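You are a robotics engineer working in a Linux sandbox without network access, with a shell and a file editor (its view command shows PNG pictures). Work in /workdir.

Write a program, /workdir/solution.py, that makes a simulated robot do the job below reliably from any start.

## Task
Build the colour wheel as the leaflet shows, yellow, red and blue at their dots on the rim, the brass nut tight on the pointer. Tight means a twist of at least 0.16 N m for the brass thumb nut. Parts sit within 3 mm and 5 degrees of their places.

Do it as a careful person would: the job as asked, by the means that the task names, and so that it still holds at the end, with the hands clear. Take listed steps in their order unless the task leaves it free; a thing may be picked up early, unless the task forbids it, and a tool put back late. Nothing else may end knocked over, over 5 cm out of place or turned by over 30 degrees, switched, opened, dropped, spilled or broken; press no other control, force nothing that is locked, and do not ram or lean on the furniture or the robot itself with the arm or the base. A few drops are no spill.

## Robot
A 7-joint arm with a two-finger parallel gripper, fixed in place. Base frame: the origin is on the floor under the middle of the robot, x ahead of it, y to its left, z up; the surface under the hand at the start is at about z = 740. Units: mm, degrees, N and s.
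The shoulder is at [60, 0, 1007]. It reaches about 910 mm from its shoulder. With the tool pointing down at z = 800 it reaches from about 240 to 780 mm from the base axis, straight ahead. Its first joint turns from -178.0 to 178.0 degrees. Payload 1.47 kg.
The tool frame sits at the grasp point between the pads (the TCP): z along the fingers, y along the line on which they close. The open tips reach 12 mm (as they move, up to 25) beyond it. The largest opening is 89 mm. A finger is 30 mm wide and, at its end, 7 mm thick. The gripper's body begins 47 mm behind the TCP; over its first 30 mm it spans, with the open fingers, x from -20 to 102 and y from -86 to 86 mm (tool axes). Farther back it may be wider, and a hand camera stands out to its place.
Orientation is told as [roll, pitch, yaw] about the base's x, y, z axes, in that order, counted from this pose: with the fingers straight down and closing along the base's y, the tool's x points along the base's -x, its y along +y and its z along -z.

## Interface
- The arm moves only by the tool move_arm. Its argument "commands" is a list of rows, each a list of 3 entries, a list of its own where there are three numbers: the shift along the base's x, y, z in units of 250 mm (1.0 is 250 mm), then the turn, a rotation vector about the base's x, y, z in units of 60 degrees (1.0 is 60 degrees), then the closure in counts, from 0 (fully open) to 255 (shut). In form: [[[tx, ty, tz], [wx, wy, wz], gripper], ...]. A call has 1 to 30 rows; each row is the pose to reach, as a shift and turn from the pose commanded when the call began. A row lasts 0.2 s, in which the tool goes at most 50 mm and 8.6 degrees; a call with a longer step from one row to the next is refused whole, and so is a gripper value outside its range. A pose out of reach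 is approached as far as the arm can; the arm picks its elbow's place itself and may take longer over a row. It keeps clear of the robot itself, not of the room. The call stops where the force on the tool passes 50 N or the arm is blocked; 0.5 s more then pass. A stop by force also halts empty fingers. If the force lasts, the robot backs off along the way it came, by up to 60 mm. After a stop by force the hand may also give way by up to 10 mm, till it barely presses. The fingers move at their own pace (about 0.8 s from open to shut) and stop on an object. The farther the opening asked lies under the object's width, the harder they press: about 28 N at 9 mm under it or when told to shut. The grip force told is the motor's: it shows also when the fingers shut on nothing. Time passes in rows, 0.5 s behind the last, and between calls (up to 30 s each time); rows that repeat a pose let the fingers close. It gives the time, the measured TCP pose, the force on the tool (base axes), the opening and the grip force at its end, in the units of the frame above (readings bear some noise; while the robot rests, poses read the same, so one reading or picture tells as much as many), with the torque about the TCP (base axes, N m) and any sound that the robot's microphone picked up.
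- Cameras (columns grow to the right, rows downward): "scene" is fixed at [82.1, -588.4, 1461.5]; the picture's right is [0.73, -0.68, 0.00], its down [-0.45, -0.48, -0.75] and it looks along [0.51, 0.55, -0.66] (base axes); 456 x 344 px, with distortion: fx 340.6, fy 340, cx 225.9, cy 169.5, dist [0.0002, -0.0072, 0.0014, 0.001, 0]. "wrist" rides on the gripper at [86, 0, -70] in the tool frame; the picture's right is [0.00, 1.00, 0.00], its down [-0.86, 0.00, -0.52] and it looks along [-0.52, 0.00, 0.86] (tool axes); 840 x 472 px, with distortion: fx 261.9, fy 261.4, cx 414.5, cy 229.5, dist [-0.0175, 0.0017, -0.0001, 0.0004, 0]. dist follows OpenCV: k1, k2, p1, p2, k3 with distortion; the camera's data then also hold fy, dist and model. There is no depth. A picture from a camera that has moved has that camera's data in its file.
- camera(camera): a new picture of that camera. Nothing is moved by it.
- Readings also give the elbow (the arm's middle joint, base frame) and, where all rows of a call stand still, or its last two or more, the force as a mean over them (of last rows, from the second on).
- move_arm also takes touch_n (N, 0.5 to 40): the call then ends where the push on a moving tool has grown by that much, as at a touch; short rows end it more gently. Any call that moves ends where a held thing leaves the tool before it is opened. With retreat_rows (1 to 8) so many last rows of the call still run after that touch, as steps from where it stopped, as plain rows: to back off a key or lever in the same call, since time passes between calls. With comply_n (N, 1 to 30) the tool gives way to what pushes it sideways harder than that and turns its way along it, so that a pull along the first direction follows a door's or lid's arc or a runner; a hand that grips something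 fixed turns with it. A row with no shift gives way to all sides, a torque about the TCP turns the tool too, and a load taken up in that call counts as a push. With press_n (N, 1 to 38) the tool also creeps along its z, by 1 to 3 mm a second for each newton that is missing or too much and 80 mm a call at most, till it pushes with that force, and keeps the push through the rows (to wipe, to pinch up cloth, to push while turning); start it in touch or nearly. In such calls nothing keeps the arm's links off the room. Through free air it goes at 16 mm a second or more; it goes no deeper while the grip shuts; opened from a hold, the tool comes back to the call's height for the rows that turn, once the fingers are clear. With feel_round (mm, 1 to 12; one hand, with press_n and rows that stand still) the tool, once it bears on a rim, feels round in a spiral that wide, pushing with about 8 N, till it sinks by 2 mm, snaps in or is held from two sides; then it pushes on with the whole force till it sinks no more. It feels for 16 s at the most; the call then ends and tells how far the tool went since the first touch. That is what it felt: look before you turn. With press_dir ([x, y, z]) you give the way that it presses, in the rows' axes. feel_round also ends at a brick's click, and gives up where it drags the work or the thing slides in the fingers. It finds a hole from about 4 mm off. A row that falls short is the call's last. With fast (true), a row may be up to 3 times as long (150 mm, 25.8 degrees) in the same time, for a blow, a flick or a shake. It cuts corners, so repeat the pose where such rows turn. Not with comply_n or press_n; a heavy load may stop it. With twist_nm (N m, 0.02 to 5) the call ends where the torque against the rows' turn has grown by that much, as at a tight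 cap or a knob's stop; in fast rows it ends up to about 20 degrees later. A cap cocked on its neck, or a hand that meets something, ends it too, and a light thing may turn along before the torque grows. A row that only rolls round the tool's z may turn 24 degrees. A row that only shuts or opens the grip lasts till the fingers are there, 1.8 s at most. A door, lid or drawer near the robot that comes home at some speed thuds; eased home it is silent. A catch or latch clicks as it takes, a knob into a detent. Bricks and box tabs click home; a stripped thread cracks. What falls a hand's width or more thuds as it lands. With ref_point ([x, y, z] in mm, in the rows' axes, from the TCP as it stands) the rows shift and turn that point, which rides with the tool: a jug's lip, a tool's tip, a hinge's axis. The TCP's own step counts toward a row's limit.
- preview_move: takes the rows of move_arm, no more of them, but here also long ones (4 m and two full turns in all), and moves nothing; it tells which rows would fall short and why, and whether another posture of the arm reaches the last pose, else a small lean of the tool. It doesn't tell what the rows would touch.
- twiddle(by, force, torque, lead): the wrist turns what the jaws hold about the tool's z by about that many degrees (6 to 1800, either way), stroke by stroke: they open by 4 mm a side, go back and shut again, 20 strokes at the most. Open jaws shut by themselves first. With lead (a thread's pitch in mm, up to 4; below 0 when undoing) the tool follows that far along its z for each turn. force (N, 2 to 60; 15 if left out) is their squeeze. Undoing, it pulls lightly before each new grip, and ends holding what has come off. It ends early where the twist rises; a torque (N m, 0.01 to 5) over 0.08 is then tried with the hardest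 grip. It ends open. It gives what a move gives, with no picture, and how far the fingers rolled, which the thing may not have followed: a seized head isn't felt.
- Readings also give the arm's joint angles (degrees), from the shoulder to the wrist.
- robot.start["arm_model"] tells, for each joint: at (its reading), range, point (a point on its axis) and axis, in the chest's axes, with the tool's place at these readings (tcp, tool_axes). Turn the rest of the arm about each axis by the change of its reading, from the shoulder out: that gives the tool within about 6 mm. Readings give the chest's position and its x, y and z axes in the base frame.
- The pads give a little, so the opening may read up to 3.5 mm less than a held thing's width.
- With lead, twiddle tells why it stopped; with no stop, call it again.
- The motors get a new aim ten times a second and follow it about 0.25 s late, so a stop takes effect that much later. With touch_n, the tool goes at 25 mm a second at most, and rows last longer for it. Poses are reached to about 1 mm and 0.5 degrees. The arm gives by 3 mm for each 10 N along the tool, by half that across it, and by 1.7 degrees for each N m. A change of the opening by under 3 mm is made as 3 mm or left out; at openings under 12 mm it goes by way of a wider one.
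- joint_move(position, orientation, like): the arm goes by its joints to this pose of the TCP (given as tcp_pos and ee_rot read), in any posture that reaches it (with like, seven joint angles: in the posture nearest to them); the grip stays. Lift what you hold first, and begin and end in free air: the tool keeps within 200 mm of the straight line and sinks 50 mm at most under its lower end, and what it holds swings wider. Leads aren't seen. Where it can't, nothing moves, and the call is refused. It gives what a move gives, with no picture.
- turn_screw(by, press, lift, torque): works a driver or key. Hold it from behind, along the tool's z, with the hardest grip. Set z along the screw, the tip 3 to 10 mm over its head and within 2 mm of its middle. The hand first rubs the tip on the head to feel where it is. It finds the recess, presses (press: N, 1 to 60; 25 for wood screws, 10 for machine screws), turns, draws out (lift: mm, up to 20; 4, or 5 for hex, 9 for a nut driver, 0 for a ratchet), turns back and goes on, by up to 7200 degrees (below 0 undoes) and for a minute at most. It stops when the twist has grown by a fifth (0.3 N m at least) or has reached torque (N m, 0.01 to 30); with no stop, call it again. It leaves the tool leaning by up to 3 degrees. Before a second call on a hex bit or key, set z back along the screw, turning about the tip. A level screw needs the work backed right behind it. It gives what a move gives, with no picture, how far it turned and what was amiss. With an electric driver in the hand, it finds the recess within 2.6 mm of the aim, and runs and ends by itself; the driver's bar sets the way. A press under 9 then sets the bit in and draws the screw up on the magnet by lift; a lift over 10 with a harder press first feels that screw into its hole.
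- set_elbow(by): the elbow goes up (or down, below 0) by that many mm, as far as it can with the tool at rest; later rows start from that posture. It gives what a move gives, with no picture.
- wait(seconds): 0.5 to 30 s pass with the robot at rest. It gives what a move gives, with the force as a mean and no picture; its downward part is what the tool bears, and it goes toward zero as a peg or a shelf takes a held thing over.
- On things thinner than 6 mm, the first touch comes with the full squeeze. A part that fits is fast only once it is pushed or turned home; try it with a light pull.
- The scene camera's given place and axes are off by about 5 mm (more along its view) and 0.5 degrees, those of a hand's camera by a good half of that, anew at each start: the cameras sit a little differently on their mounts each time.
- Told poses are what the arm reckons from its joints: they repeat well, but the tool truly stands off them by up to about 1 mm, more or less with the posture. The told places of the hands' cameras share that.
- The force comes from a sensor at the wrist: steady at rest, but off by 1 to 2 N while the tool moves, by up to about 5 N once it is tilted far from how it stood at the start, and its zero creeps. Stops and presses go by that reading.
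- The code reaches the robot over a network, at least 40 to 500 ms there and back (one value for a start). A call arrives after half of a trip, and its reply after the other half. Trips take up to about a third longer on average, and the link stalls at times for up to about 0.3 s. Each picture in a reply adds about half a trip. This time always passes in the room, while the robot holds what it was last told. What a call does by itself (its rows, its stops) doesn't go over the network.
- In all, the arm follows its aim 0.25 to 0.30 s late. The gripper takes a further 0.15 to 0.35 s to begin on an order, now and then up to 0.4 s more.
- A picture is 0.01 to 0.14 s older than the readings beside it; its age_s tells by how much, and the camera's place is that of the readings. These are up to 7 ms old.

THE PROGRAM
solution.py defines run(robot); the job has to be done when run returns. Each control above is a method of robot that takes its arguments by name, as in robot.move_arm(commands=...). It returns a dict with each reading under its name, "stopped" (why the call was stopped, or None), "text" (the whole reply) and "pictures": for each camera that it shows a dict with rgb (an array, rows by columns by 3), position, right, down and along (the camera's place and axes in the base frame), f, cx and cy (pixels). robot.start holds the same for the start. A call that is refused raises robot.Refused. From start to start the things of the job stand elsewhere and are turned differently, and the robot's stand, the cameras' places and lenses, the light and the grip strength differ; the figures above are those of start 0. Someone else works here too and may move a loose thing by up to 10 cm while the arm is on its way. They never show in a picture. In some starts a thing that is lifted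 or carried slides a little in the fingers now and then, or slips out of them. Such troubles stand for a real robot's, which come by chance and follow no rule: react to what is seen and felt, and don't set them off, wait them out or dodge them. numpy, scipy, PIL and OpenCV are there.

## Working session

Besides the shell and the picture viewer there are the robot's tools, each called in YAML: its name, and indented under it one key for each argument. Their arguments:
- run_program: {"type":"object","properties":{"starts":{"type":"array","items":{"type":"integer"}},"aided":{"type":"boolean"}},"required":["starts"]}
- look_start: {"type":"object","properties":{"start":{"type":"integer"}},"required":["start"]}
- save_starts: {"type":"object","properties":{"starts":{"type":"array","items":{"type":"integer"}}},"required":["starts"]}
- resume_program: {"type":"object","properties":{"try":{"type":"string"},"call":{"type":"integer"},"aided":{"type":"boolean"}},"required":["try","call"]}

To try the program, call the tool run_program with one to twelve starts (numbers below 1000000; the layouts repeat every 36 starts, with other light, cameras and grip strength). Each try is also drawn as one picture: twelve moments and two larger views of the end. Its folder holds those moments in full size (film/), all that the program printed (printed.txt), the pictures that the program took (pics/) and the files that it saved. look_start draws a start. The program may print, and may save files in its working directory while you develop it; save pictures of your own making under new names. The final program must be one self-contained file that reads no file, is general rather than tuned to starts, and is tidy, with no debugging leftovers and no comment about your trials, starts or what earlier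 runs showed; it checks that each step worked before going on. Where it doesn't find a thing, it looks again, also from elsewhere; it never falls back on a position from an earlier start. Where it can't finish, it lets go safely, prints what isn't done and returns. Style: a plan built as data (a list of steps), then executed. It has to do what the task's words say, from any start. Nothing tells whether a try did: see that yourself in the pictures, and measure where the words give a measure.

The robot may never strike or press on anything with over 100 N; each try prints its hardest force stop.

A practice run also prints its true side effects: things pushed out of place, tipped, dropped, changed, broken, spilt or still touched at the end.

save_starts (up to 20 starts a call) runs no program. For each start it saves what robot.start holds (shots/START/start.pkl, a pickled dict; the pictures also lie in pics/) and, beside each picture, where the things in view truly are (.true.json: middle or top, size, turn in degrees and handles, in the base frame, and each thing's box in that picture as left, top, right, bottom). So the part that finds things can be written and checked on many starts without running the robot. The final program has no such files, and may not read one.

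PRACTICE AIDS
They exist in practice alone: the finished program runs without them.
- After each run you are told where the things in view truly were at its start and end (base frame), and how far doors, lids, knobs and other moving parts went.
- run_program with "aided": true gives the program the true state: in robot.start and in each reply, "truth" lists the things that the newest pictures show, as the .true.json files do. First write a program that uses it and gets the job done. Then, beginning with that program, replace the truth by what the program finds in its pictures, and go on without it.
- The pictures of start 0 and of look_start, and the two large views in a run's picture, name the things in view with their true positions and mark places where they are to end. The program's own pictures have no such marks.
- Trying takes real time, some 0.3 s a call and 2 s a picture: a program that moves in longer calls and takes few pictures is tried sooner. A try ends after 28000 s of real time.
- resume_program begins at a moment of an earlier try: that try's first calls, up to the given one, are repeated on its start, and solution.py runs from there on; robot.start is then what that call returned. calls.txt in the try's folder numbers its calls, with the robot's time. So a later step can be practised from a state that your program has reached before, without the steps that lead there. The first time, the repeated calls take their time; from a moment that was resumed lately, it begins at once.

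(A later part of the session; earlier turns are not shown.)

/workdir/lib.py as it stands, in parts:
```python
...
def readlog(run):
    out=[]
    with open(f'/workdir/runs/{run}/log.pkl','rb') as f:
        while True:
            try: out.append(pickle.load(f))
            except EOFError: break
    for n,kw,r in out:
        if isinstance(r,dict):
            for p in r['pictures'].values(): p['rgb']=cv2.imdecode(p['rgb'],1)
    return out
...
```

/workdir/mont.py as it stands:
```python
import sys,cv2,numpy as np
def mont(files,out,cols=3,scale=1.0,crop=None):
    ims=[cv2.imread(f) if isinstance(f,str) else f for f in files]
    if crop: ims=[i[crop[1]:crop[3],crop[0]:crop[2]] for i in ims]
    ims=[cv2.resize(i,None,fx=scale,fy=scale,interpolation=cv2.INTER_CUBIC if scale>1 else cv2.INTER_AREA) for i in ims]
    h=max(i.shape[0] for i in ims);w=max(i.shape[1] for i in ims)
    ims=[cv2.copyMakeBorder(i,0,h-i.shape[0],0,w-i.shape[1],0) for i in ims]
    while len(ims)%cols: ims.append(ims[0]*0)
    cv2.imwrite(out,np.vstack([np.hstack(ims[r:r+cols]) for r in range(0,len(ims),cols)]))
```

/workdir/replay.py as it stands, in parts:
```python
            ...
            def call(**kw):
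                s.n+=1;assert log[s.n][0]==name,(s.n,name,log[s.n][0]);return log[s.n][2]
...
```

run_program:
  starts: [0,1,2,3,5,6]
  aided: true

```text
start 0: the program ran to its end; ended at 591 s after 236 calls; force stops 0; side effects: none; picture: runs/014_start0/film.png
truly, at the start (base frame, mm): large yellow segment middle [763.0, 402.0, 762.0], turned 14.0 degrees; pale yellow segment middle [441.0, -162.0, 753.0], turned 23.0 degrees; large orange segment middle [338.0, -234.0, 753.0], turned -149.0 degrees; pale orange segment middle [681.0, 330.0, 762.0], turned 0.0 degrees; large red segment middle [509.0, 432.0, 762.0], turned 113.0 degrees; pale red segment middle [742.0, -147.0, 762.0], turned 9.0 degrees; large purple segment middle [743.0, -363.0, 760.0], turned 139.0 degrees; pale purple segment middle [368.0, 167.0, 753.0], turned 167.0 degrees; large blue segment middle [562.0, -274.0, 762.0], turned -9.0 degrees; pale blue segment middle [599.0, 313.0, 762.0], turned 0.0 degrees; large green segment middle [484.0, 539.0, 760.0], turned 104.0 degrees; pale green segment middle [543.0, -145.0, 762.0], turned -57.0 degrees; pointer sleeve middle [372.0, -5.0, 754.0], turned 133.0 degrees; wheel pointer middle [657.0, -83.0, 761.0], turned 0.0 degrees; brass thumb nut middle [424.0, 84.0, 750.0], turned 71.0 degrees; colour wheel disc middle [625.0, 90.0, 786.0], turned -90.0 degrees
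truly, at the end (base frame, mm): large yellow segment middle [763.0, 402.0, 762.0], turned 14.0 degrees; pale yellow segment middle [441.0, -162.0, 753.0], turned 23.0 degrees; large orange segment middle [338.0, -234.0, 753.0], turned -149.0 degrees; pale orange segment middle [681.0, 330.0, 762.0], turned 0.0 degrees; large red segment middle [509.0, 432.0, 762.0], turned 113.0 degrees; pale red segment middle [742.0, -147.0, 762.0], turned 9.0 degrees; large purple segment middle [743.0, -363.0, 760.0], turned 139.0 degrees; pale purple segment middle [368.0, 167.0, 753.0], turned 167.0 degrees; large blue segment middle [609.0, 154.0, 777.0], turned -87.0 degrees; pale blue segment middle [599.0, 313.0, 762.0], turned 0.0 degrees; large green segment middle [484.0, 539.0, 760.0], turned 104.0 degrees; pale green segment middle [543.0, -145.0, 762.0], turned -57.0 degrees; pointer sleeve middle [372.0, -5.0, 754.0], turned 133.0 degrees; wheel pointer middle [657.0, -83.0, 761.0], turned 0.0 degrees; brass thumb nut middle [424.0, 84.0, 750.0], turned 71.0 degrees; colour wheel disc middle [625.0, 90.0, 786.0], turned -90.0 degrees
Trying to set in the large blue: a move ended early: stopped in row 7: the held thing left the tool; the commanded pose is now the measured one
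Trying to set in the large blue: the large blue is no longer where it was seen
Trying to set in the large blue: the large blue is no longer where it was seen
Trying to set in the large blue: the large blue is no longer where it was seen
Trying to set in the large blue: the large blue is no longer where it was seen
Trying to set in the large blue: the large blue is no longer where it was seen
Trying to set in the large blue: the large blue is no longer where it was seen
Trying to set in the large blue: the large blue is no longer where it was seen
Not done: set in the large blue; set in the large red; set in the large yellow; set in the large green; set in the large purple; set in the large orange; set in the pale blue; set in the pale red; set in the pale yellow; set in the pale green; set in the pale purple; set in the pale orange; set in the sleeve; set in the pointer; set in the nut; tighten the nut; check the finished wheel

start 1: the program ran to its end; ended at 854 s after 377 calls; force stops 0; side effects: none; picture: runs/014_start1/film.png
truly, at the start (base frame, mm): large yellow segment middle [725.0, 353.0, 762.0], turned 98.0 degrees; pale yellow segment middle [551.0, -255.0, 762.0], turned 0.0 degrees; large orange segment middle [476.0, -299.0, 762.0], turned 174.0 degrees; pale orange segment middle [720.0, 227.0, 762.0], turned 142.0 degrees; large red segment middle [558.0, 355.0, 762.0], turned 0.0 degrees; pale red segment middle [632.0, -328.0, 762.0], turned 22.0 degrees; large purple segment middle [739.0, -303.0, 762.0], turned -127.0 degrees; pale purple segment middle [390.0, 118.0, 753.0], turned 150.0 degrees; large blue segment middle [558.0, -375.0, 762.0], turned 0.0 degrees; pale blue segment middle [531.0, 161.0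, 762.0], turned 92.0 degrees; large green segment middle [478.0, 411.0, 762.0], turned -166.0 degrees; pale green segment middle [283.0, -197.0, 753.0], turned -42.0 degrees; pointer sleeve middle [289.0, 307.0, 754.0], turned 138.0 degrees; wheel pointer middle [607.0, -183.0, 761.0], turned 0.0 degrees; brass thumb nut middle [353.0, 22.0, 750.0], turned -21.0 degrees
truly, at the end (base frame, mm): large yellow segment middle [668.0, -11.0, 778.0], turned 0.0 degrees; pale yellow segment middle [622.0, -10.0, 778.0], turned 0.0 degrees; large orange segment middle [622.0, -92.0, 778.0], turned -60.0 degrees; pale orange segment middle [598.0, -53.0, 778.0], turned -61.0 degrees; large red segment middle [527.0, -92.0, 778.0], turned -120.0 degrees; pale red segment middle [551.0, -52.0, 778.0], turned -120.0 degrees; large purple segment middle [481.0, -10.0, 778.0], turned 180.0 degrees; pale purple segment middle [526.0, -11.0, 778.0], turned 180.0 degrees; large blue segment middle [528.0, 70.0, 778.0], turned 120.0 degrees; pale blue segment middle [551.0, 30.0, 778.0], turned 120.0 degrees; large green segment middle [622.0, 70.0, 778.0], turned 60.0 degrees; pale green segment middle [598.0, 30.0, 778.0], turned 60.0 degrees; pointer sleeve middle [575.0, -11.0, 786.0], turned 67.0 degrees; wheel pointer middle [574.0, -11.0, 805.0], turned -90.0 degrees; brass thumb nut middle [575.0, -11.0, 819.0], turned -46.0 degrees; colour wheel disc middle [575.0, -11.0, 786.0], turned -90.0 degrees
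Trying to set in the pointer: the pointer sticks on its way down
The colour wheel is built and the nut is tight.

start 2: the program ran to its end; ended at 794 s after 341 calls; force stops 0; side effects: none; picture: runs/014_start2/film.png
truly, at the start (base frame, mm): large yellow segment middle [697.0, 498.0, 762.0], turned -17.0 degrees; pale yellow segment middle [421.0, -146.0, 760.0], turned 126.0 degrees; large orange segment middle [470.0, -305.0, 762.0], turned -172.0 degrees; pale orange segment middle [631.0, 380.0, 762.0], turned 0.0 degrees; large red segment middle [557.0, 534.0, 762.0], turned -19.0 degrees; pale red segment middle [646.0, -143.0, 762.0], turned -115.0 degrees; large purple segment middle [739.0, -207.0, 762.0], turned -7.0 degrees; pale purple segment middle [359.0, 355.0, 753.0], turned -116.0 degrees; large blue segment middle [558.0, -225.0, 762.0], turned 0.0 degrees; pale blue segment middle [455.0, 369.0, 762.0], turned 117.0 degrees; large green segment middle [398.0, 565.0, 759.0], turned -83.0 degrees; pale green segment middle [283.0, -229.0, 753.0], turned 166.0 degrees; pointer sleeve middle [324.0, 58.0, 754.0], turned 71.0 degrees; wheel pointer middle [607.0, -33.0, 761.0], turned 0.0 degrees; brass thumb nut middle [373.0, -16.0, 750.0], turned 146.0 degrees
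truly, at the end (base frame, mm): large yellow segment middle [668.0, 139.0, 778.0], turned 0.0 degrees; pale yellow segment middle [623.0, 140.0, 778.0], turned 0.0 degrees; large orange segment middle [622.0, 58.0, 778.0], turned -60.0 degrees; pale orange segment middle [598.0, 98.0, 778.0], turned -59.0 degrees; large red segment middle [527.0, 59.0, 778.0], turned -120.0 degrees; pale red segment middle [550.0, 98.0, 778.0], turned -120.0 degrees; large purple segment middle [481.0, 140.0, 778.0], turned 180.0 degrees; pale purple segment middle [527.0, 140.0, 778.0], turned 180.0 degrees; large blue segment middle [528.0, 221.0, 778.0], turned 120.0 degrees; pale blue segment middle [551.0, 181.0, 778.0], turned 120.0 degrees; large green segment middle [622.0, 222.0, 778.0], turned 60.0 degrees; pale green segment middle [599.0, 182.0, 778.0], turned 60.0 degrees; pointer sleeve middle [574.0, 140.0, 786.0], turned 67.0 degrees; wheel pointer middle [575.0, 140.0, 805.0], turned 90.0 degrees; brass thumb nut middle [574.0, 140.0, 819.0], turned 136.0 degrees; colour wheel disc middle [574.0, 140.0, 786.0], turned -90.0 degrees
The colour wheel is built and the nut is tight.

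start 3: the program ran to its end; ended at 1173 s after 572 calls; force stops 1, the hardest at 50 N; side effects: none; picture: runs/014_start3/film.png
truly, at the start (base frame, mm): large yellow segment middle [701.0, 413.0, 762.0], turned 129.0 degrees; pale yellow segment middle [551.0, -255.0, 762.0], turned 0.0 degrees; large orange segment middle [396.0, -374.0, 759.0], turned -84.0 degrees; pale orange segment middle [736.0, 261.0, 762.0], turned 118.0 degrees; large red segment middle [558.0, 355.0, 762.0], turned 0.0 degrees; pale red segment middle [725.0, -332.0, 762.0], turned -87.0 degrees; large purple segment middle [674.0, -264.0, 762.0], turned 90.0 degrees; pale purple segment middle [358.0, 334.0, 753.0], turned -14.0 degrees; large blue segment middle [448.0, -261.0, 762.0], turned -97.0 degrees; pale blue segment middle [372.0, 80.0, 753.0], turned 13.0 degrees; large green segment middle [272.0, 201.0, 753.0], turned 70.0 degrees; pale green segment middle [324.0, -29.0, 753.0], turned -82.0 degrees; pointer sleeve middle [275.0, 69.0, 754.0], turned -152.0 degrees; wheel pointer middle [607.0, -183.0, 761.0], turned 0.0 degrees; brass thumb nut middle [408.0, -200.0, 752.0], turned 116.0 degrees; colour wheel disc middle [575.0, -10.0, 786.0], turned -90.0 degrees
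truly, at the end (base frame, mm): large yellow segment middle [669.0, -10.0, 778.0], turned 0.0 degrees; pale yellow segment middle [623.0, -10.0, 778.0], turned 0.0 degrees; large orange segment middle [622.0, -91.0, 778.0], turned -60.0 degrees; pale orange segment middle [599.0, -52.0, 778.0], turned -60.0 degrees; large red segment middle [529.0, -91.0, 778.0], turned -120.0 degrees; pale red segment middle [551.0, -51.0, 778.0], turned -120.0 degrees; large purple segment middle [482.0, -10.0, 778.0], turned -180.0 degrees; pale purple segment middle [527.0, -10.0, 778.0], turned 179.0 degrees; large blue segment middle [529.0, 72.0, 778.0], turned 120.0 degrees; pale blue segment middle [552.0, 31.0, 778.0], turned 120.0 degrees; large green segment middle [622.0, 72.0, 778.0], turned 60.0 degrees; pale green segment middle [600.0, 32.0, 778.0], turned 59.0 degrees; pointer sleeve middle [575.0, -10.0, 786.0], turned -146.0 degrees; wheel pointer middle [598.0, -262.0, 753.0], turned -31.0 degrees; brass thumb nut middle [408.0, -200.0, 752.0], turned 116.0 degrees; colour wheel disc middle [575.0, -10.0, 786.0], turned -90.0 degrees
Trying to set in the large red: the large red is no longer where it was seen
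Trying to set in the pointer: the pointer sticks on its way down
Trying to set in the pointer: the pointer is no longer where it was seen
Trying to set in the pointer: the fingers missed the pointer
Trying to set in the pointer: the fingers missed the pointer
Trying to set in the pointer: the pointer does not keep its place
Trying to set in the pointer: the fingers missed the pointer
Trying to set in the pointer: the fingers missed the pointer
Trying to set in the pointer: the pointer is no longer where it was seen
Not done: set in the pointer; set in the nut; tighten the nut; check the finished wheel

start 5: the program ran to its end; ended at 762 s after 325 calls; force stops 0; side effects: none; picture: runs/014_start5/film.png
truly, at the start (base frame, mm): large yellow segment middle [687.0, 323.0, 762.0], turned 110.0 degrees; pale yellow segment middle [562.0, -282.0, 762.0], turned 163.0 degrees; large orange segment middle [402.0, -426.0, 759.0], turned 115.0 degrees; pale orange segment middle [685.0, 213.0, 762.0], turned -108.0 degrees; large red segment middle [558.0, 355.0, 762.0], turned 0.0 degrees; pale red segment middle [631.0, -255.0, 762.0], turned 0.0 degrees; large purple segment middle [718.0, -291.0, 762.0], turned -4.0 degrees; pale purple segment middle [326.0, 137.0, 753.0], turned 83.0 degrees; large blue segment middle [541.0, -399.0, 762.0], turned -123.0 degrees; pale blue segment middle [551.0, 230.0, 762.0], turned 0.0 degrees; large green segment middle [469.0, 419.0, 762.0], turned 169.0 degrees; pale green segment middle [400.0, -218.0, 753.0], turned 150.0 degrees; pointer sleeve middle [494.0, 230.0, 763.0], turned -80.0 degrees; wheel pointer middle [607.0, -183.0, 761.0], turned 0.0 degrees; brass thumb nut middle [370.0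, -13.0, 750.0], turned 111.0 degrees; colour wheel disc middle [575.0, -10.0, 786.0], turned -90.0 degrees
truly, at the end (base frame, mm): large yellow segment middle [668.0, -11.0, 778.0], turned 0.0 degrees; pale yellow segment middle [622.0, -11.0, 778.0], turned 0.0 degrees; large orange segment middle [621.0, -92.0, 778.0], turned -60.0 degrees; pale orange segment middle [598.0, -52.0, 778.0], turned -59.0 degrees; large red segment middle [527.0, -91.0, 778.0], turned -120.0 degrees; pale red segment middle [550.0, -51.0, 778.0], turned -120.0 degrees; large purple segment middle [481.0, -10.0, 778.0], turned -180.0 degrees; pale purple segment middle [526.0, -11.0, 778.0], turned 179.0 degrees; large blue segment middle [527.0, 70.0, 778.0], turned 120.0 degrees; pale blue segment middle [550.0, 31.0, 778.0], turned 121.0 degrees; large green segment middle [622.0, 71.0, 778.0], turned 60.0 degrees; pale green segment middle [598.0, 31.0, 778.0], turned 60.0 degrees; pointer sleeve middle [575.0, -10.0, 786.0], turned -113.0 degrees; wheel pointer middle [575.0, -10.0, 805.0], turned 90.0 degrees; brass thumb nut middle [575.0, -10.0, 819.0], turned 91.0 degrees; colour wheel disc middle [575.0, -10.0, 786.0], turned -90.0 degrees
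The colour wheel is built and the nut is tight.

start 6: the program ran to its end; ended at 777 s after 334 calls; force stops 0; side effects: none; picture: runs/014_start6/film.png
truly, at the start (base frame, mm): large yellow segment middle [710.0, 449.0, 762.0], turned -86.0 degrees; pale yellow segment middle [551.0, -155.0, 762.0], turned 0.0 degrees; large orange segment middle [337.0, -310.0, 753.0], turned -116.0 degrees; pale orange segment middle [680.0, 331.0, 762.0], turned 23.0 degrees; large red segment middle [558.0, 455.0, 762.0], turned 0.0 degrees; pale red segment middle [642.0, -218.0, 762.0], turned -6.0 degrees; large purple segment middle [697.0, -337.0, 762.0], turned -135.0 degrees; pale purple segment middle [440.0, 317.0, 762.0], turned -47.0 degrees; large blue segment middle [558.0, -275.0, 762.0], turned 0.0 degrees; pale blue segment middle [551.0, 330.0, 762.0], turned 0.0 degrees; large green segment middle [438.0, 444.0, 762.0], turned -14.0 degrees; pale green segment middle [377.0, -66.0, 753.0], turned -144.0 degrees; pointer sleeve middle [391.0, 190.0, 754.0], turned -127.0 degrees; wheel pointer middle [607.0, -83.0, 761.0], turned 0.0 degrees; brass thumb nut middle [315.0, -153.0, 750.0], turned -165.0 degrees; colour wheel disc middle [575.0, 90.0, 786.0], turned -90.0 degrees
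truly, at the end (base frame, mm): large yellow segment middle [668.0, 90.0, 778.0], turned -1.0 degrees; pale yellow segment middle [622.0, 90.0, 778.0], turned 0.0 degrees; large orange segment middle [621.0, 9.0, 778.0], turned -61.0 degrees; pale orange segment middle [599.0, 49.0, 778.0], turned -60.0 degrees; large red segment middle [527.0, 10.0, 778.0], turned -120.0 degrees; pale red segment middle [550.0, 49.0, 778.0], turned -119.0 degrees; large purple segment middle [481.0, 91.0, 778.0], turned 180.0 degrees; pale purple segment middle [527.0, 90.0, 778.0], turned -180.0 degrees; large blue segment middle [528.0, 171.0, 778.0], turned 120.0 degrees; pale blue segment middle [551.0, 133.0, 778.0], turned 120.0 degrees; large green segment middle [622.0, 171.0, 778.0], turned 60.0 degrees; pale green segment middle [599.0, 132.0, 778.0], turned 60.0 degrees; pointer sleeve middle [575.0, 91.0, 786.0], turned -158.0 degrees; wheel pointer middle [575.0, 91.0, 805.0], turned 89.0 degrees; brass thumb nut middle [574.0, 90.0, 819.0], turned -137.0 degrees; colour wheel disc middle [574.0, 90.0, 786.0], turned -90.0 degrees
The colour wheel is built and the nut is tight.
```

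```bash
cd /workdir; sed -n '18,60p' runs/014_start0/trace.txt | grep -v "disc True" | cut -c1-150; echo ======; awk '/plan pointer/{f=1} f' runs/014_start3/trace.txt | grep -v "disc True\|seated? [lp]a" | cut -c1-150 | head -75; echo =====;  awk '/plan pointer/{f=1} f' runs/014_start1/trace.txt | grep -v "disc True\|seated? [lp]a" | cut -c1-150 | head -24
cat > show.py <<'E'
# show.py run out call[:x0,y0,x1,y1] ...
from lib import *
log=readlog(sys.argv[1]);ims=[]
for a in sys.argv[2:]:
    im=log[int(a.split(':')[0])][2]['pictures']['wrist']['rgb'][:,:,::-1].copy()
    if ':' in a:
        x0,y0,x1,y1=map(int,a.split(':')[1].split(','));im=cv2.resize(im[y0:y1,x0:x1],(int(472*(x1-x0)/(y1-y0)),472),interpolation=cv2.INTER_CUBIC)
    else: im=im[:,120:720].copy()
    cv2.putText(im,a.split(':')[0],(5,20),0,.7,(0,0,255),2);ims.append(im)
mont(ims,'v/a.png',2 if len(ims)<=4 else 3,1 if len(ims)<=4 else .8)
E
```

```text
   fit large green 3 [482.91 543.79 753.41 104.29  15.33] 0.95
   fit pale green 3 [ 543.38 -146.05  759.01  -57.54    1.22] 0.9
   fit sleeve 3 [371.53  -4.74 754.21   0.32   0.  ] 0.78
   fit pointer 3 [656.73 -83.04 760.76  -0.1    0.71] 0.87
   fit nut 3 [423.88  83.84 752.71   1.4    0.  ] 0.76
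  plan large blue True lean 0 spin 180 [-29. 576. 786.  -1.   0.  19.] [ 19. 544. 801.  -0.  -0. 101.]
   look 20
   fit large blue 1 [ 565.39 -274.63  758.9    -9.36    0.31] 0.97
  plan large blue True lean 0 spin 180 [-29. 575. 786.   0.  -0.  19.] [ 19. 544. 801.  -0.  -0. 101.]
   look 22
   fit large blue 2 [ 565.3  -274.68  759.     -9.15    0.11] 0.97
  feel False off [-0.01 -0.17 -0.43] F [0.1, 0.0, -0.2] call 24
  took 12.4 [-15.1  34.3 -15.2 102.3  12.4  44.8 -27.5] t 62.9
SETBACK a move ended early: stopped in row 7: the held thing left the tool; the commanded pose is now the measured one
   look 34
   look 37
   look 39
   look 41
  seated? large blue [  0.06  -0.12  -2.04  -1.04  -0.33 -11.06] 0.0 rise 3.0
   look 44
  seated? large blue [  0.27  -0.9  -10.34  -6.1   -2.85   0.03] 0.0 rise 16.1
   look 48
  seated? large blue [ 0.14 -0.01  9.75 -0.1  -0.23  4.5 ] 0.04 rise 9.9
   fit large yellow 3 [767.52 404.16 757.47  14.86   0.42] 0.97
   fit pale yellow 3 [ 441.91 -161.82  750.55   22.25    1.39] 0.97
   fit large orange 3 [ 334.11 -236.48  750.09 -149.23    0.07] 0.89
   fit pale orange 3 [682.13 330.2  758.3    0.9    2.08] 0.93
   fit large red 3 [506.82 437.12 757.42 113.25   0.3 ] 0.92
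   fit pale red 3 [ 743.07 -147.34  758.95    8.25    1.14] 0.93
   fit large purple 3 [ 739.87 -360.07  757.78  138.84    9.44] 0.93
   fit pale purple 3 [366.19 167.29 749.65 167.23   1.62] 0.94
   fit large blue 3 [607.16 155.84 789.69 -86.85  27.94] 0.84
   fit pale blue 3 [599.78 313.14 758.55  -0.14   1.2 ] 0.95
   fit large green 3 [483.   543.41 753.92 104.33  15.82] 0.95
   fit pale green 3 [ 543.44 -146.05  759.05  -57.19    1.49] 0.91
   fit sleeve 3 [371.84  -4.84 754.21  -2.03   0.  ] 0.79
   fit pointer 3 [656.88 -83.01 760.84  -0.08   0.84] 0.84
   fit nut 3 [424.2   83.56 752.71   1.32   0.  ] 0.73
  plan large blue True lean 0 spin 0 [ 17. 570. 813. -28.   2.  77.] [ 19. 545. 801.  -0.  -0. -79.]
======
  plan pointer True lean 0 spin 0 [-18. 578. 784.   0.   0.  18.] [ -1. 516. 828.   0.   0.  91.]
   look 327
   fit pointer 1 [ 609.31 -183.29  764.16 -180.      0.58] 0.81
  plan pointer True lean 0 spin 0 [-18. 579. 787.  -0.   1.  18.] [ -1. 516. 828.   0.   0.  91.]
   look 329
   fit pointer 2 [ 608.63 -183.15  762.23  179.98    1.57] 0.78
  feel False off [-0.26 -0.15  0.83] F [-0.5, -0.7, 0.0] call 331
  took 24.0 [ -9.3  34.6 -11.  100.8  10.5  46.3 -25.8] t 656.5
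   look 335
   grip pointer [-0.85 -0.04  2.31 -0.    0.45  0.03] 0.94 at [576.27 -10.43 837.25 -90.04   1.03]
  settle [ 0.39  0.09 -0.8   0.23 -0.26  0.35]
  feel True off [-0.02 -0.31  8.1 ] F [-0.3, -0.9, -0.1] call 339
   look 341
   grip pointer [ 0.33  0.    0.37 -0.    0.25  0.01] 0.92 at [576.74  -9.68 833.27 -89.81   0.97]
  settle [ 0.1  -0.22 -0.3   0.07  0.28  0.14]
  feel False off [-0.11 -0.42 -0.4 ] F [-0.4, -0.9, -0.3] call 345
  feel True off [-0.  -0.2 10.3] F [-0.7, -0.6, 0.5] call 346
SETBACK the pointer sticks on its way down
  feel True off [ 0.66 -0.62  3.75] F [-0.4, -1.2, 0.3] call 350
   look 356
  swing [-26.8 -17.5 -13.4 127.6  14.7  51.3 -47.8]
   look 361
   look 363
   look 365
  seated? sleeve [-0.    0.   -1.09 -0.    0.    0.35] 0.94 rise 1.1
  seated? pointer [-0.   -0.   -5.36 -0.54  0.12 -0.2 ] 0.1 rise 5.6
   look 368
  seated? pointer [-0.    0.01 -1.89 -0.12 -0.48  0.46] 0.19 rise 2.7
   look 372
  seated? pointer [-0.    0.01 -1.46 -0.19  0.26 -0.61] 0.18 rise 1.9
   fit pointer 3 [ 589.29 -280.67  752.74  149.88    1.12] 0.97
   fit nut 3 [ 407.14 -200.56  751.83 -120.49   90.  ] 0.8
  plan pointer True lean 0 spin 0 [-28. 599. 775.  -1.  -0.  -2.] [ -1. 516. 828.   0.  -0. -89.]
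   look 375
   fit pointer 1 [ 596.66 -283.32  771.29  150.48    8.65] 0.71
  plan pointer True lean 0 spin 0 [-28. 605. 794.   6.  -6.  -1.] [ -1. 516. 828.   0.  -0. -89.]
   look 377
   fit pointer 2 [ 594.59 -283.23  757.31  150.21    6.11] 0.59
   fit pointer 1 [ 599.14 -287.88  766.85  150.09    4.84] 0.56
   fit pointer 1 [ 562.91 -271.79  769.49  157.26    2.9 ] 0.29
   fit pointer 1 [ 648.61 -138.11  769.76   51.64   16.38] 0.33
   fit pointer 1 [ 648.32 -142.65  772.83   49.93   14.75] 0.39
SETBACK the pointer is no longer where it was seen
  swing [ 30.6 -19.4  16.1 128.8 -15.5  53.1  54.2]
   look 386
  swing [-28.3 -29.7 -10.4 137.9  12.6  52.2 -43.9]
   look 391
  swing [  6.  -47.9   1.4 150.8  -2.5  52.1   8.5]
   look 395
   look 397
  seated? sleeve [-0.    0.   -1.18 -0.01 -0.    0.49] 0.83 rise 1.2
  seated? pointer [ -0.     0.01 -11.45   0.75   0.01   0.12] 0.0 rise 11.6
   look 400
  seated? pointer [-0.    0.   -2.25  0.15 -0.6   0.46] 0.17 rise 3.3
   look 404
  seated? pointer [-0.    0.01 -2.08 -0.36  0.4  -0.58] 0.21 rise 2.8
   fit pointer 3 [ 588.95 -280.42  753.43  149.87    0.85] 0.96
   fit nut 3 [ 406.69 -200.7   751.83  158.89   90.  ] 0.78
  plan pointer True lean 0 spin 0 [-28. 599. 776.  -1.  -0.  -2.] [ -1. 516. 828.   0.  -0. -89.]
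   look 407
   fit pointer 1 [ 597.19 -283.42  772.42  150.54    8.15] 0.71
  plan pointer True lean 0 spin 0 [-28. 605. 795.   5.  -6.  -1.] [ -1. 516. 828.   0.  -0. -89.]
   look 409
   fit pointer 2 [ 593.83 -282.97  761.73  150.47    9.53] 0.53
   fit pointer 1 [ 595.69 -284.11  767.82  150.09    9.9 ] 0.74
  feel False off [-0.18  0.21 -0.33] F [-0.5, -1.3, -0.5] call 411
SETBACK the fingers missed the pointer
   look 419
  swing [-31.5 -10.7 -16.  120.9  19.1  53.4 -57.3]
   look 424
   look 426
   look 428
  seated? sleeve [-0.    0.   -0.93 -0.   -0.    0.21] 0.81 rise 0.9
  seated? pointer [-0.    0.   -3.23  0.13  0.03 -2.16] 0.04 rise 3.3
   look 431
=====
  plan pointer True lean 0 spin 0 [-19. 575. 783.  -0.  -0.  19.] [ -1. 514. 827.   0.   0.  91.]
   look 283
   fit pointer 1 [ 606.88 -183.88  763.69  179.85    0.72] 0.77
  plan pointer True lean 0 spin 0 [-19. 577. 786.   0.  -1.  18.] [ -1. 514. 827.   0.   0.  91.]
   look 285
   fit pointer 2 [ 606.24 -183.86  761.97  179.9     0.66] 0.76
  feel False off [0.39 0.11 0.25] F [0.0, -0.4, 0.8] call 287
  took 23.9 [  5.9  37.  -27.8 101.8  22.2  46.2 -32.3] t 528.1
   look 291
   grip pointer [-1.1   0.22  1.6   0.03 -0.13 -0.12] 0.92 at [573.81 -12.78 837.73 -89.98   0.69]
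  settle [-0.86  0.42 -0.24  0.21 -0.21  0.08]
  feel False off [ 0.55 -0.37 -0.14] F [0.1, 0.0, 0.5] call 295
  feel True off [ 0.1  -0.    9.56] F [-0.1, -0.4, 0.2] call 296
SETBACK the pointer sticks on its way down
  feel True off [0.51 0.19 3.26] F [0.1, -0.4, 0.9] call 300
   look 306
  swing [-26.5 -18.1 -13.6 128.5  15.1  50.4 -48. ]
   look 311
   look 313
   look 315
  seated? sleeve [-0.    0.01 -0.05 -0.    0.   -0.23] 0.81 rise 0.1
  seated? pointer [ 0.   -0.01 -3.21 -0.01  0.07  0.15] 0.0 rise 3.3
   look 318
  seated? pointer [ 0.    0.   -0.5   0.03 -0.78  0.26] 0.16 rise 1.8
```

```bash
cd /workdir && sed -n '60,72p' runs/014_start0/trace.txt | cut -c1-130; python - <<'E'
from lib import *
log=readlog('014_start0')
for i in (37,48,51,52,53):
    r=log[i][2]
    if log[i][0]=='camera': print(i,[t for t in r['truth'] if 'large blue' in t['name']])
log=readlog('014_start3')
for i,(n,kw,r) in enumerate(log):
    if i in(327,329,335,341,375,377,409): print(i,[(t['centre'],t['yaw'],t['tilt']) for t in r['truth'] if t['name']=='wheel pointer'])
    if isinstance(r,dict) and r.get('stopped') and '50' in r['stopped']: print(i,r['stopped'],r['tcp_pos'],r['force'])
    if i in(344,345,346): print(i,r['tcp_pos'],r['force'],r['torque'],r['stopped'])
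E
python show.py 014_start3 327 329 375 377; cp v/a.png v/b.png; n=$(sed -n '60,64p' runs/014_start0/trace.txt | grep -m1 look | awk '{print $2}'); python show.py 014_start0 41 $n
```

```text
  plan large blue True lean 0 spin 0 [ 17. 570. 813. -28.   2.  77.] [ 19. 545. 801.  -0.  -0. -79.]
   look 53
   fit large blue 1 [608.53 146.13 784.21 -86.43  22.84] 0.73
  plan large blue True lean 0 spin 0 [ 16. 568. 809. -23.   1.  78.] [ 19. 545. 801.  -0.  -0. -79.]
   look 55
   fit large blue 2 [606.58 156.15 792.54 -87.14  16.88] 0.51
   fit large blue 1 [606.43 156.61 792.64 -86.55  17.05] 0.52
   fit large blue 1 [ 642.    143.24  783.19 -142.2    14.35] 0.26
   fit large blue 1 [575.59 144.37 784.51 -30.88  17.2 ] 0.21
   fit large blue 1 [585.68 167.6  785.68 -13.35   2.91] 0.14
SETBACK the large blue is no longer where it was seen
   look 62
  swing [-13.8 -31.5  -6.5 140.6   6.4  47.4 -23.4]
37 [{'name': 'large blue segment', 'centre': [609.0, 154.0, 777.0], 'size': [53.0, 115.0, 27.0], 'yaw': -87.0, 'tilt': 151, 'foot_top_z': [748.0, 806.0]}]
48 [{'name': 'large blue segment', 'centre': [609.0, 154.0, 777.0], 'size': [53.0, 115.0, 27.0], 'yaw': -87.0, 'tilt': 151, 'foot_top_z': [748.0, 806.0]}]
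53 [{'name': 'large blue segment', 'centre': [609.0, 154.0, 777.0], 'size': [53.0, 115.0, 27.0], 'yaw': -87.0, 'tilt': 151, 'foot_top_z': [748.0, 806.0]}]
327 [([607.0, -183.0, 761.0], 0.0, 0)]
329 [([607.0, -183.0, 761.0], 0.0, 0)]
335 [([575.0, -10.0, 837.0], 90.0, 0)]
341 [([576.0, -9.0, 832.0], 90.0, 0)]
344 [575.6, -8.9, 856.7] [-0.3, -0.7, -0.4] [0.13, -0.08, 0.01] None
345 [575.4, -9.1, 844.6] [-0.4, -0.9, -0.3] [0.15, -0.09, 0.01] None
346 [575.4, -9.3, 839.3] [-0.7, -0.6, 0.5] [0.11, -0.08, 0.01] stopped in row 5: the force on the tool changed by as much as was asked; the commanded pose now lies on the row's line, as far along as the tool got
375 [([588.0, -280.0, 753.0], -30.0, 0)]
377 [([588.0, -280.0, 753.0], -30.0, 0)]
409 [([588.0, -280.0, 753.0], -30.0, 0)]
541 stopped in row 1: the force on the tool passed its limit at 50 N (the readings are from after the stop); the commanded pose is now the measured one [588.5, -282.0, 781.2] [-0.2, -1.4, 1.2]
```

View /workdir/v/a.png

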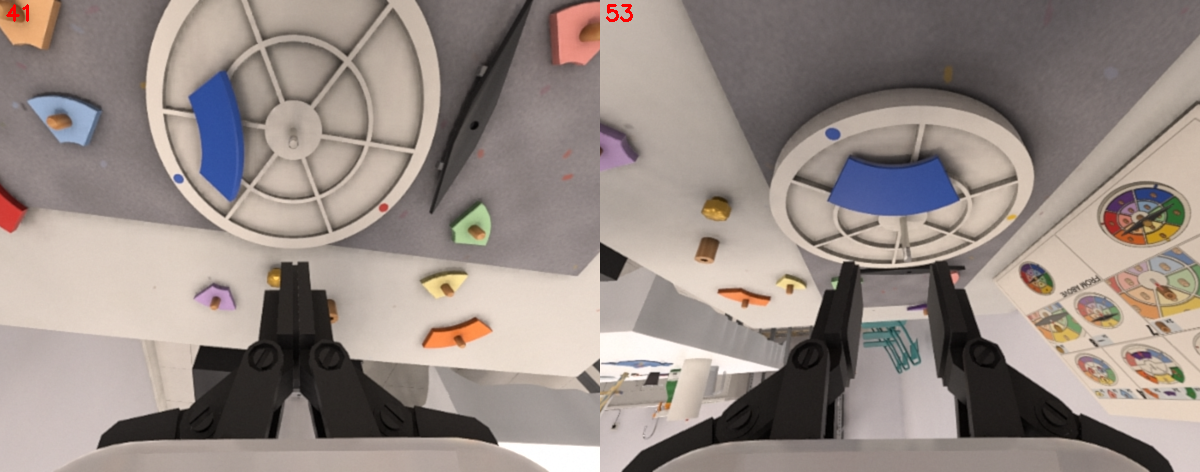

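View /workdir/v/b.png

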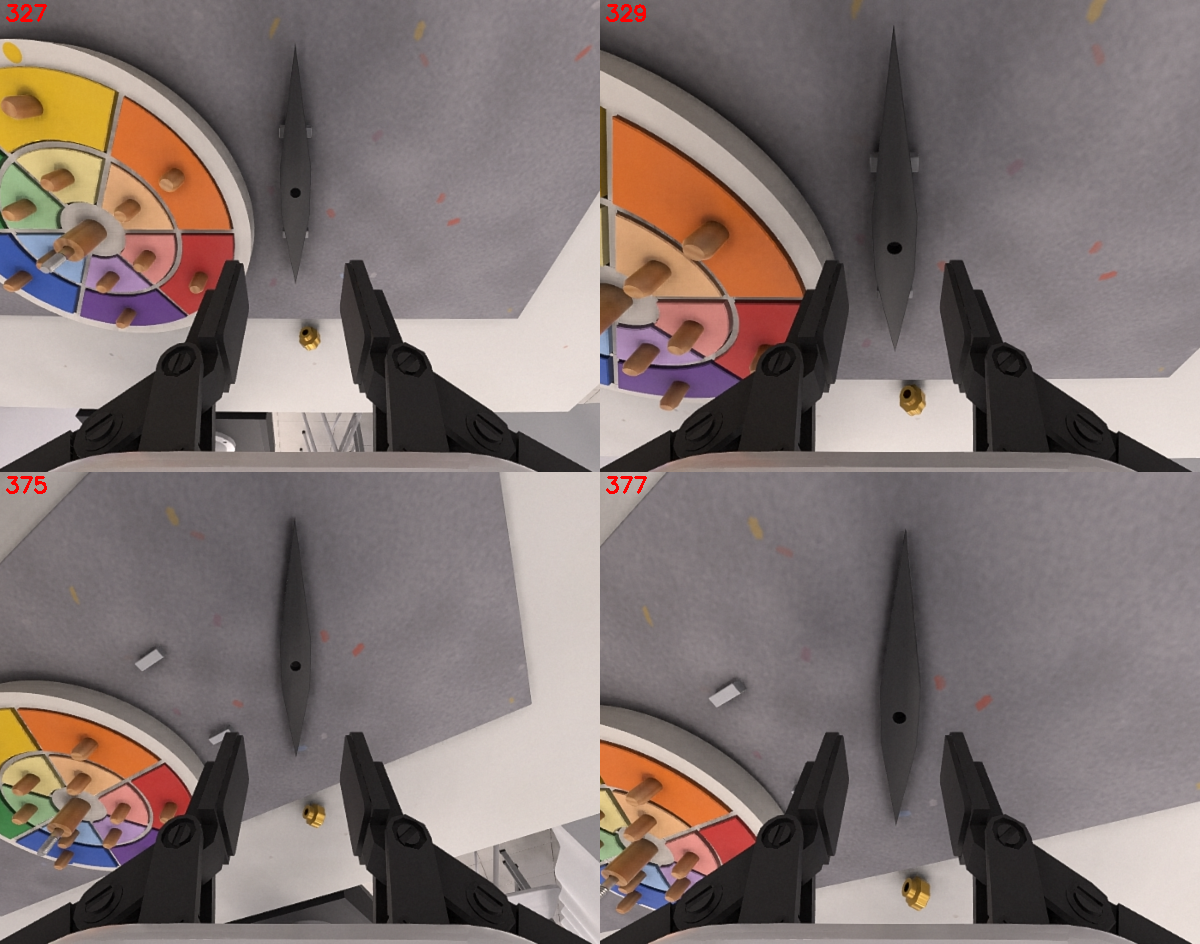

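```bash
cd /workdir && cp solution.py /tmp/sol_014.py && cat > solution.py <<'E'
def run(robot):
    def say(tag,r):
        t=[(x['centre'],x['yaw'],x['tilt']) for x in robot.camera(camera='wrist')['truth'] if x['name'] in('wheel pointer','colour wheel disc')]
        print(tag,r['tcp_pos'],r['force'],r['torque'],(r['stopped'] or '')[:150],t)
    still=[[0,0,0],[0,0,0],255]
    say('now',robot.move_arm(commands=[still]))
    say('press4',robot.move_arm(commands=[still]*8,press_n=4))
    say('press8',robot.move_arm(commands=[still]*8,press_n=8))
    say('comply',robot.move_arm(commands=[still]*10,press_n=8,comply_n=1))
    say('round',robot.move_arm(commands=[still]*3,press_n=6,feel_round=1.5))
E
```

```text
(no output)
```

resume_program:
  try: "014_start1"
  call: 296
  aided: true

```text
start 1: the program ran to its end; ended at 569 s after 10 calls; force stops 0; side effects: wheel pointer is still touched; picture: runs/015_start1/film.png
truly, at the start (base frame, mm): large yellow segment middle [725.0, 353.0, 762.0], turned 98.0 degrees; pale yellow segment middle [551.0, -255.0, 762.0], turned 0.0 degrees; large orange segment middle [476.0, -299.0, 762.0], turned 174.0 degrees; pale orange segment middle [720.0, 227.0, 762.0], turned 142.0 degrees; large red segment middle [558.0, 355.0, 762.0], turned 0.0 degrees; pale red segment middle [632.0, -328.0, 762.0], turned 22.0 degrees; large purple segment middle [739.0, -303.0, 762.0], turned -127.0 degrees; pale purple segment middle [390.0, 118.0, 753.0], turned 150.0 degrees; large blue segment middle [558.0, -375.0, 762.0], turned 0.0 degrees; pale blue segment middle [531.0, 161.0, 762.0], turned 92.0 degrees; large green segment middle [478.0, 411.0, 762.0], turned -166.0 degrees; pale green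 segment middle [283.0, -197.0, 753.0], turned -42.0 degrees; pointer sleeve middle [289.0, 307.0, 754.0], turned 138.0 degrees; wheel pointer middle [607.0, -183.0, 761.0], turned 0.0 degrees; brass thumb nut middle [353.0, 22.0, 750.0], turned -21.0 degrees
truly, at the end (base frame, mm): large yellow segment middle [668.0, -10.0, 778.0], turned 0.0 degrees; pale yellow segment middle [623.0, -10.0, 778.0], turned 0.0 degrees; large orange segment middle [622.0, -92.0, 778.0], turned -60.0 degrees; pale orange segment middle [599.0, -53.0, 778.0], turned -61.0 degrees; large red segment middle [528.0, -91.0, 778.0], turned -120.0 degrees; pale red segment middle [551.0, -51.0, 778.0], turned -120.0 degrees; large purple segment middle [481.0, -10.0, 778.0], turned 180.0 degrees; pale purple segment middle [527.0, -10.0, 778.0], turned 180.0 degrees; large blue segment middle [528.0, 71.0, 778.0], turned 120.0 degrees; pale blue segment middle [551.0, 31.0, 778.0], turned 120.0 degrees; large green segment middle [623.0, 71.0, 778.0], turned 60.0 degrees; pale green segment middle [599.0, 31.0, 778.0], turned 60.0 degrees; pointer sleeve middle [575.0, -10.0, 786.0], turned 66.0 degrees; wheel pointer middle [575.0, -11.0, 805.0], turned 91.0 degrees; brass thumb nut middle [353.0, 22.0, 750.0], turned -21.0 degrees; colour wheel disc middle [575.0, -10.0, 786.0], turned -90.0 degrees
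now [575.2, -9.8, 836.7] [-0.1, -0.2, 0.0] [0.1, -0.01, 0.01]  [([576.0, -10.0, 813.0], 90.0, 1), ([575.0, -10.0, 786.0], -90.0, 0)]
press4 [575.1, -9.9, 829.1] [-0.3, -0.2, 1.4] [0.05, 0.0, 0.02]  [([575.0, -10.0, 805.0], 90.0, 1), ([575.0, -10.0, 786.0], -90.0, 0)]
press8 [575.2, -9.9, 828.9] [-3.6, -0.2, 8.1] [0.08, 0.04, 0.01]  [([576.0, -10.0, 805.0], 90.0, 1), ([575.0, -10.0, 786.0], -90.0, 0)]
comply [575.0, -10.0, 828.9] [-0.1, 0.3, 7.7] [0.11, 0.02, 0.02]  [([576.0, -10.0, 805.0], 90.0, 0), ([575.0, -10.0, 786.0], -90.0, 0)]
round [574.9, -10.1, 828.9] [0.4, 0.8, 6.3] [0.11, -0.07, 0.01]  [([575.0, -11.0, 805.0], 91.0, 0), ([575.0, -10.0, 786.0], -90.0, 0)]
```

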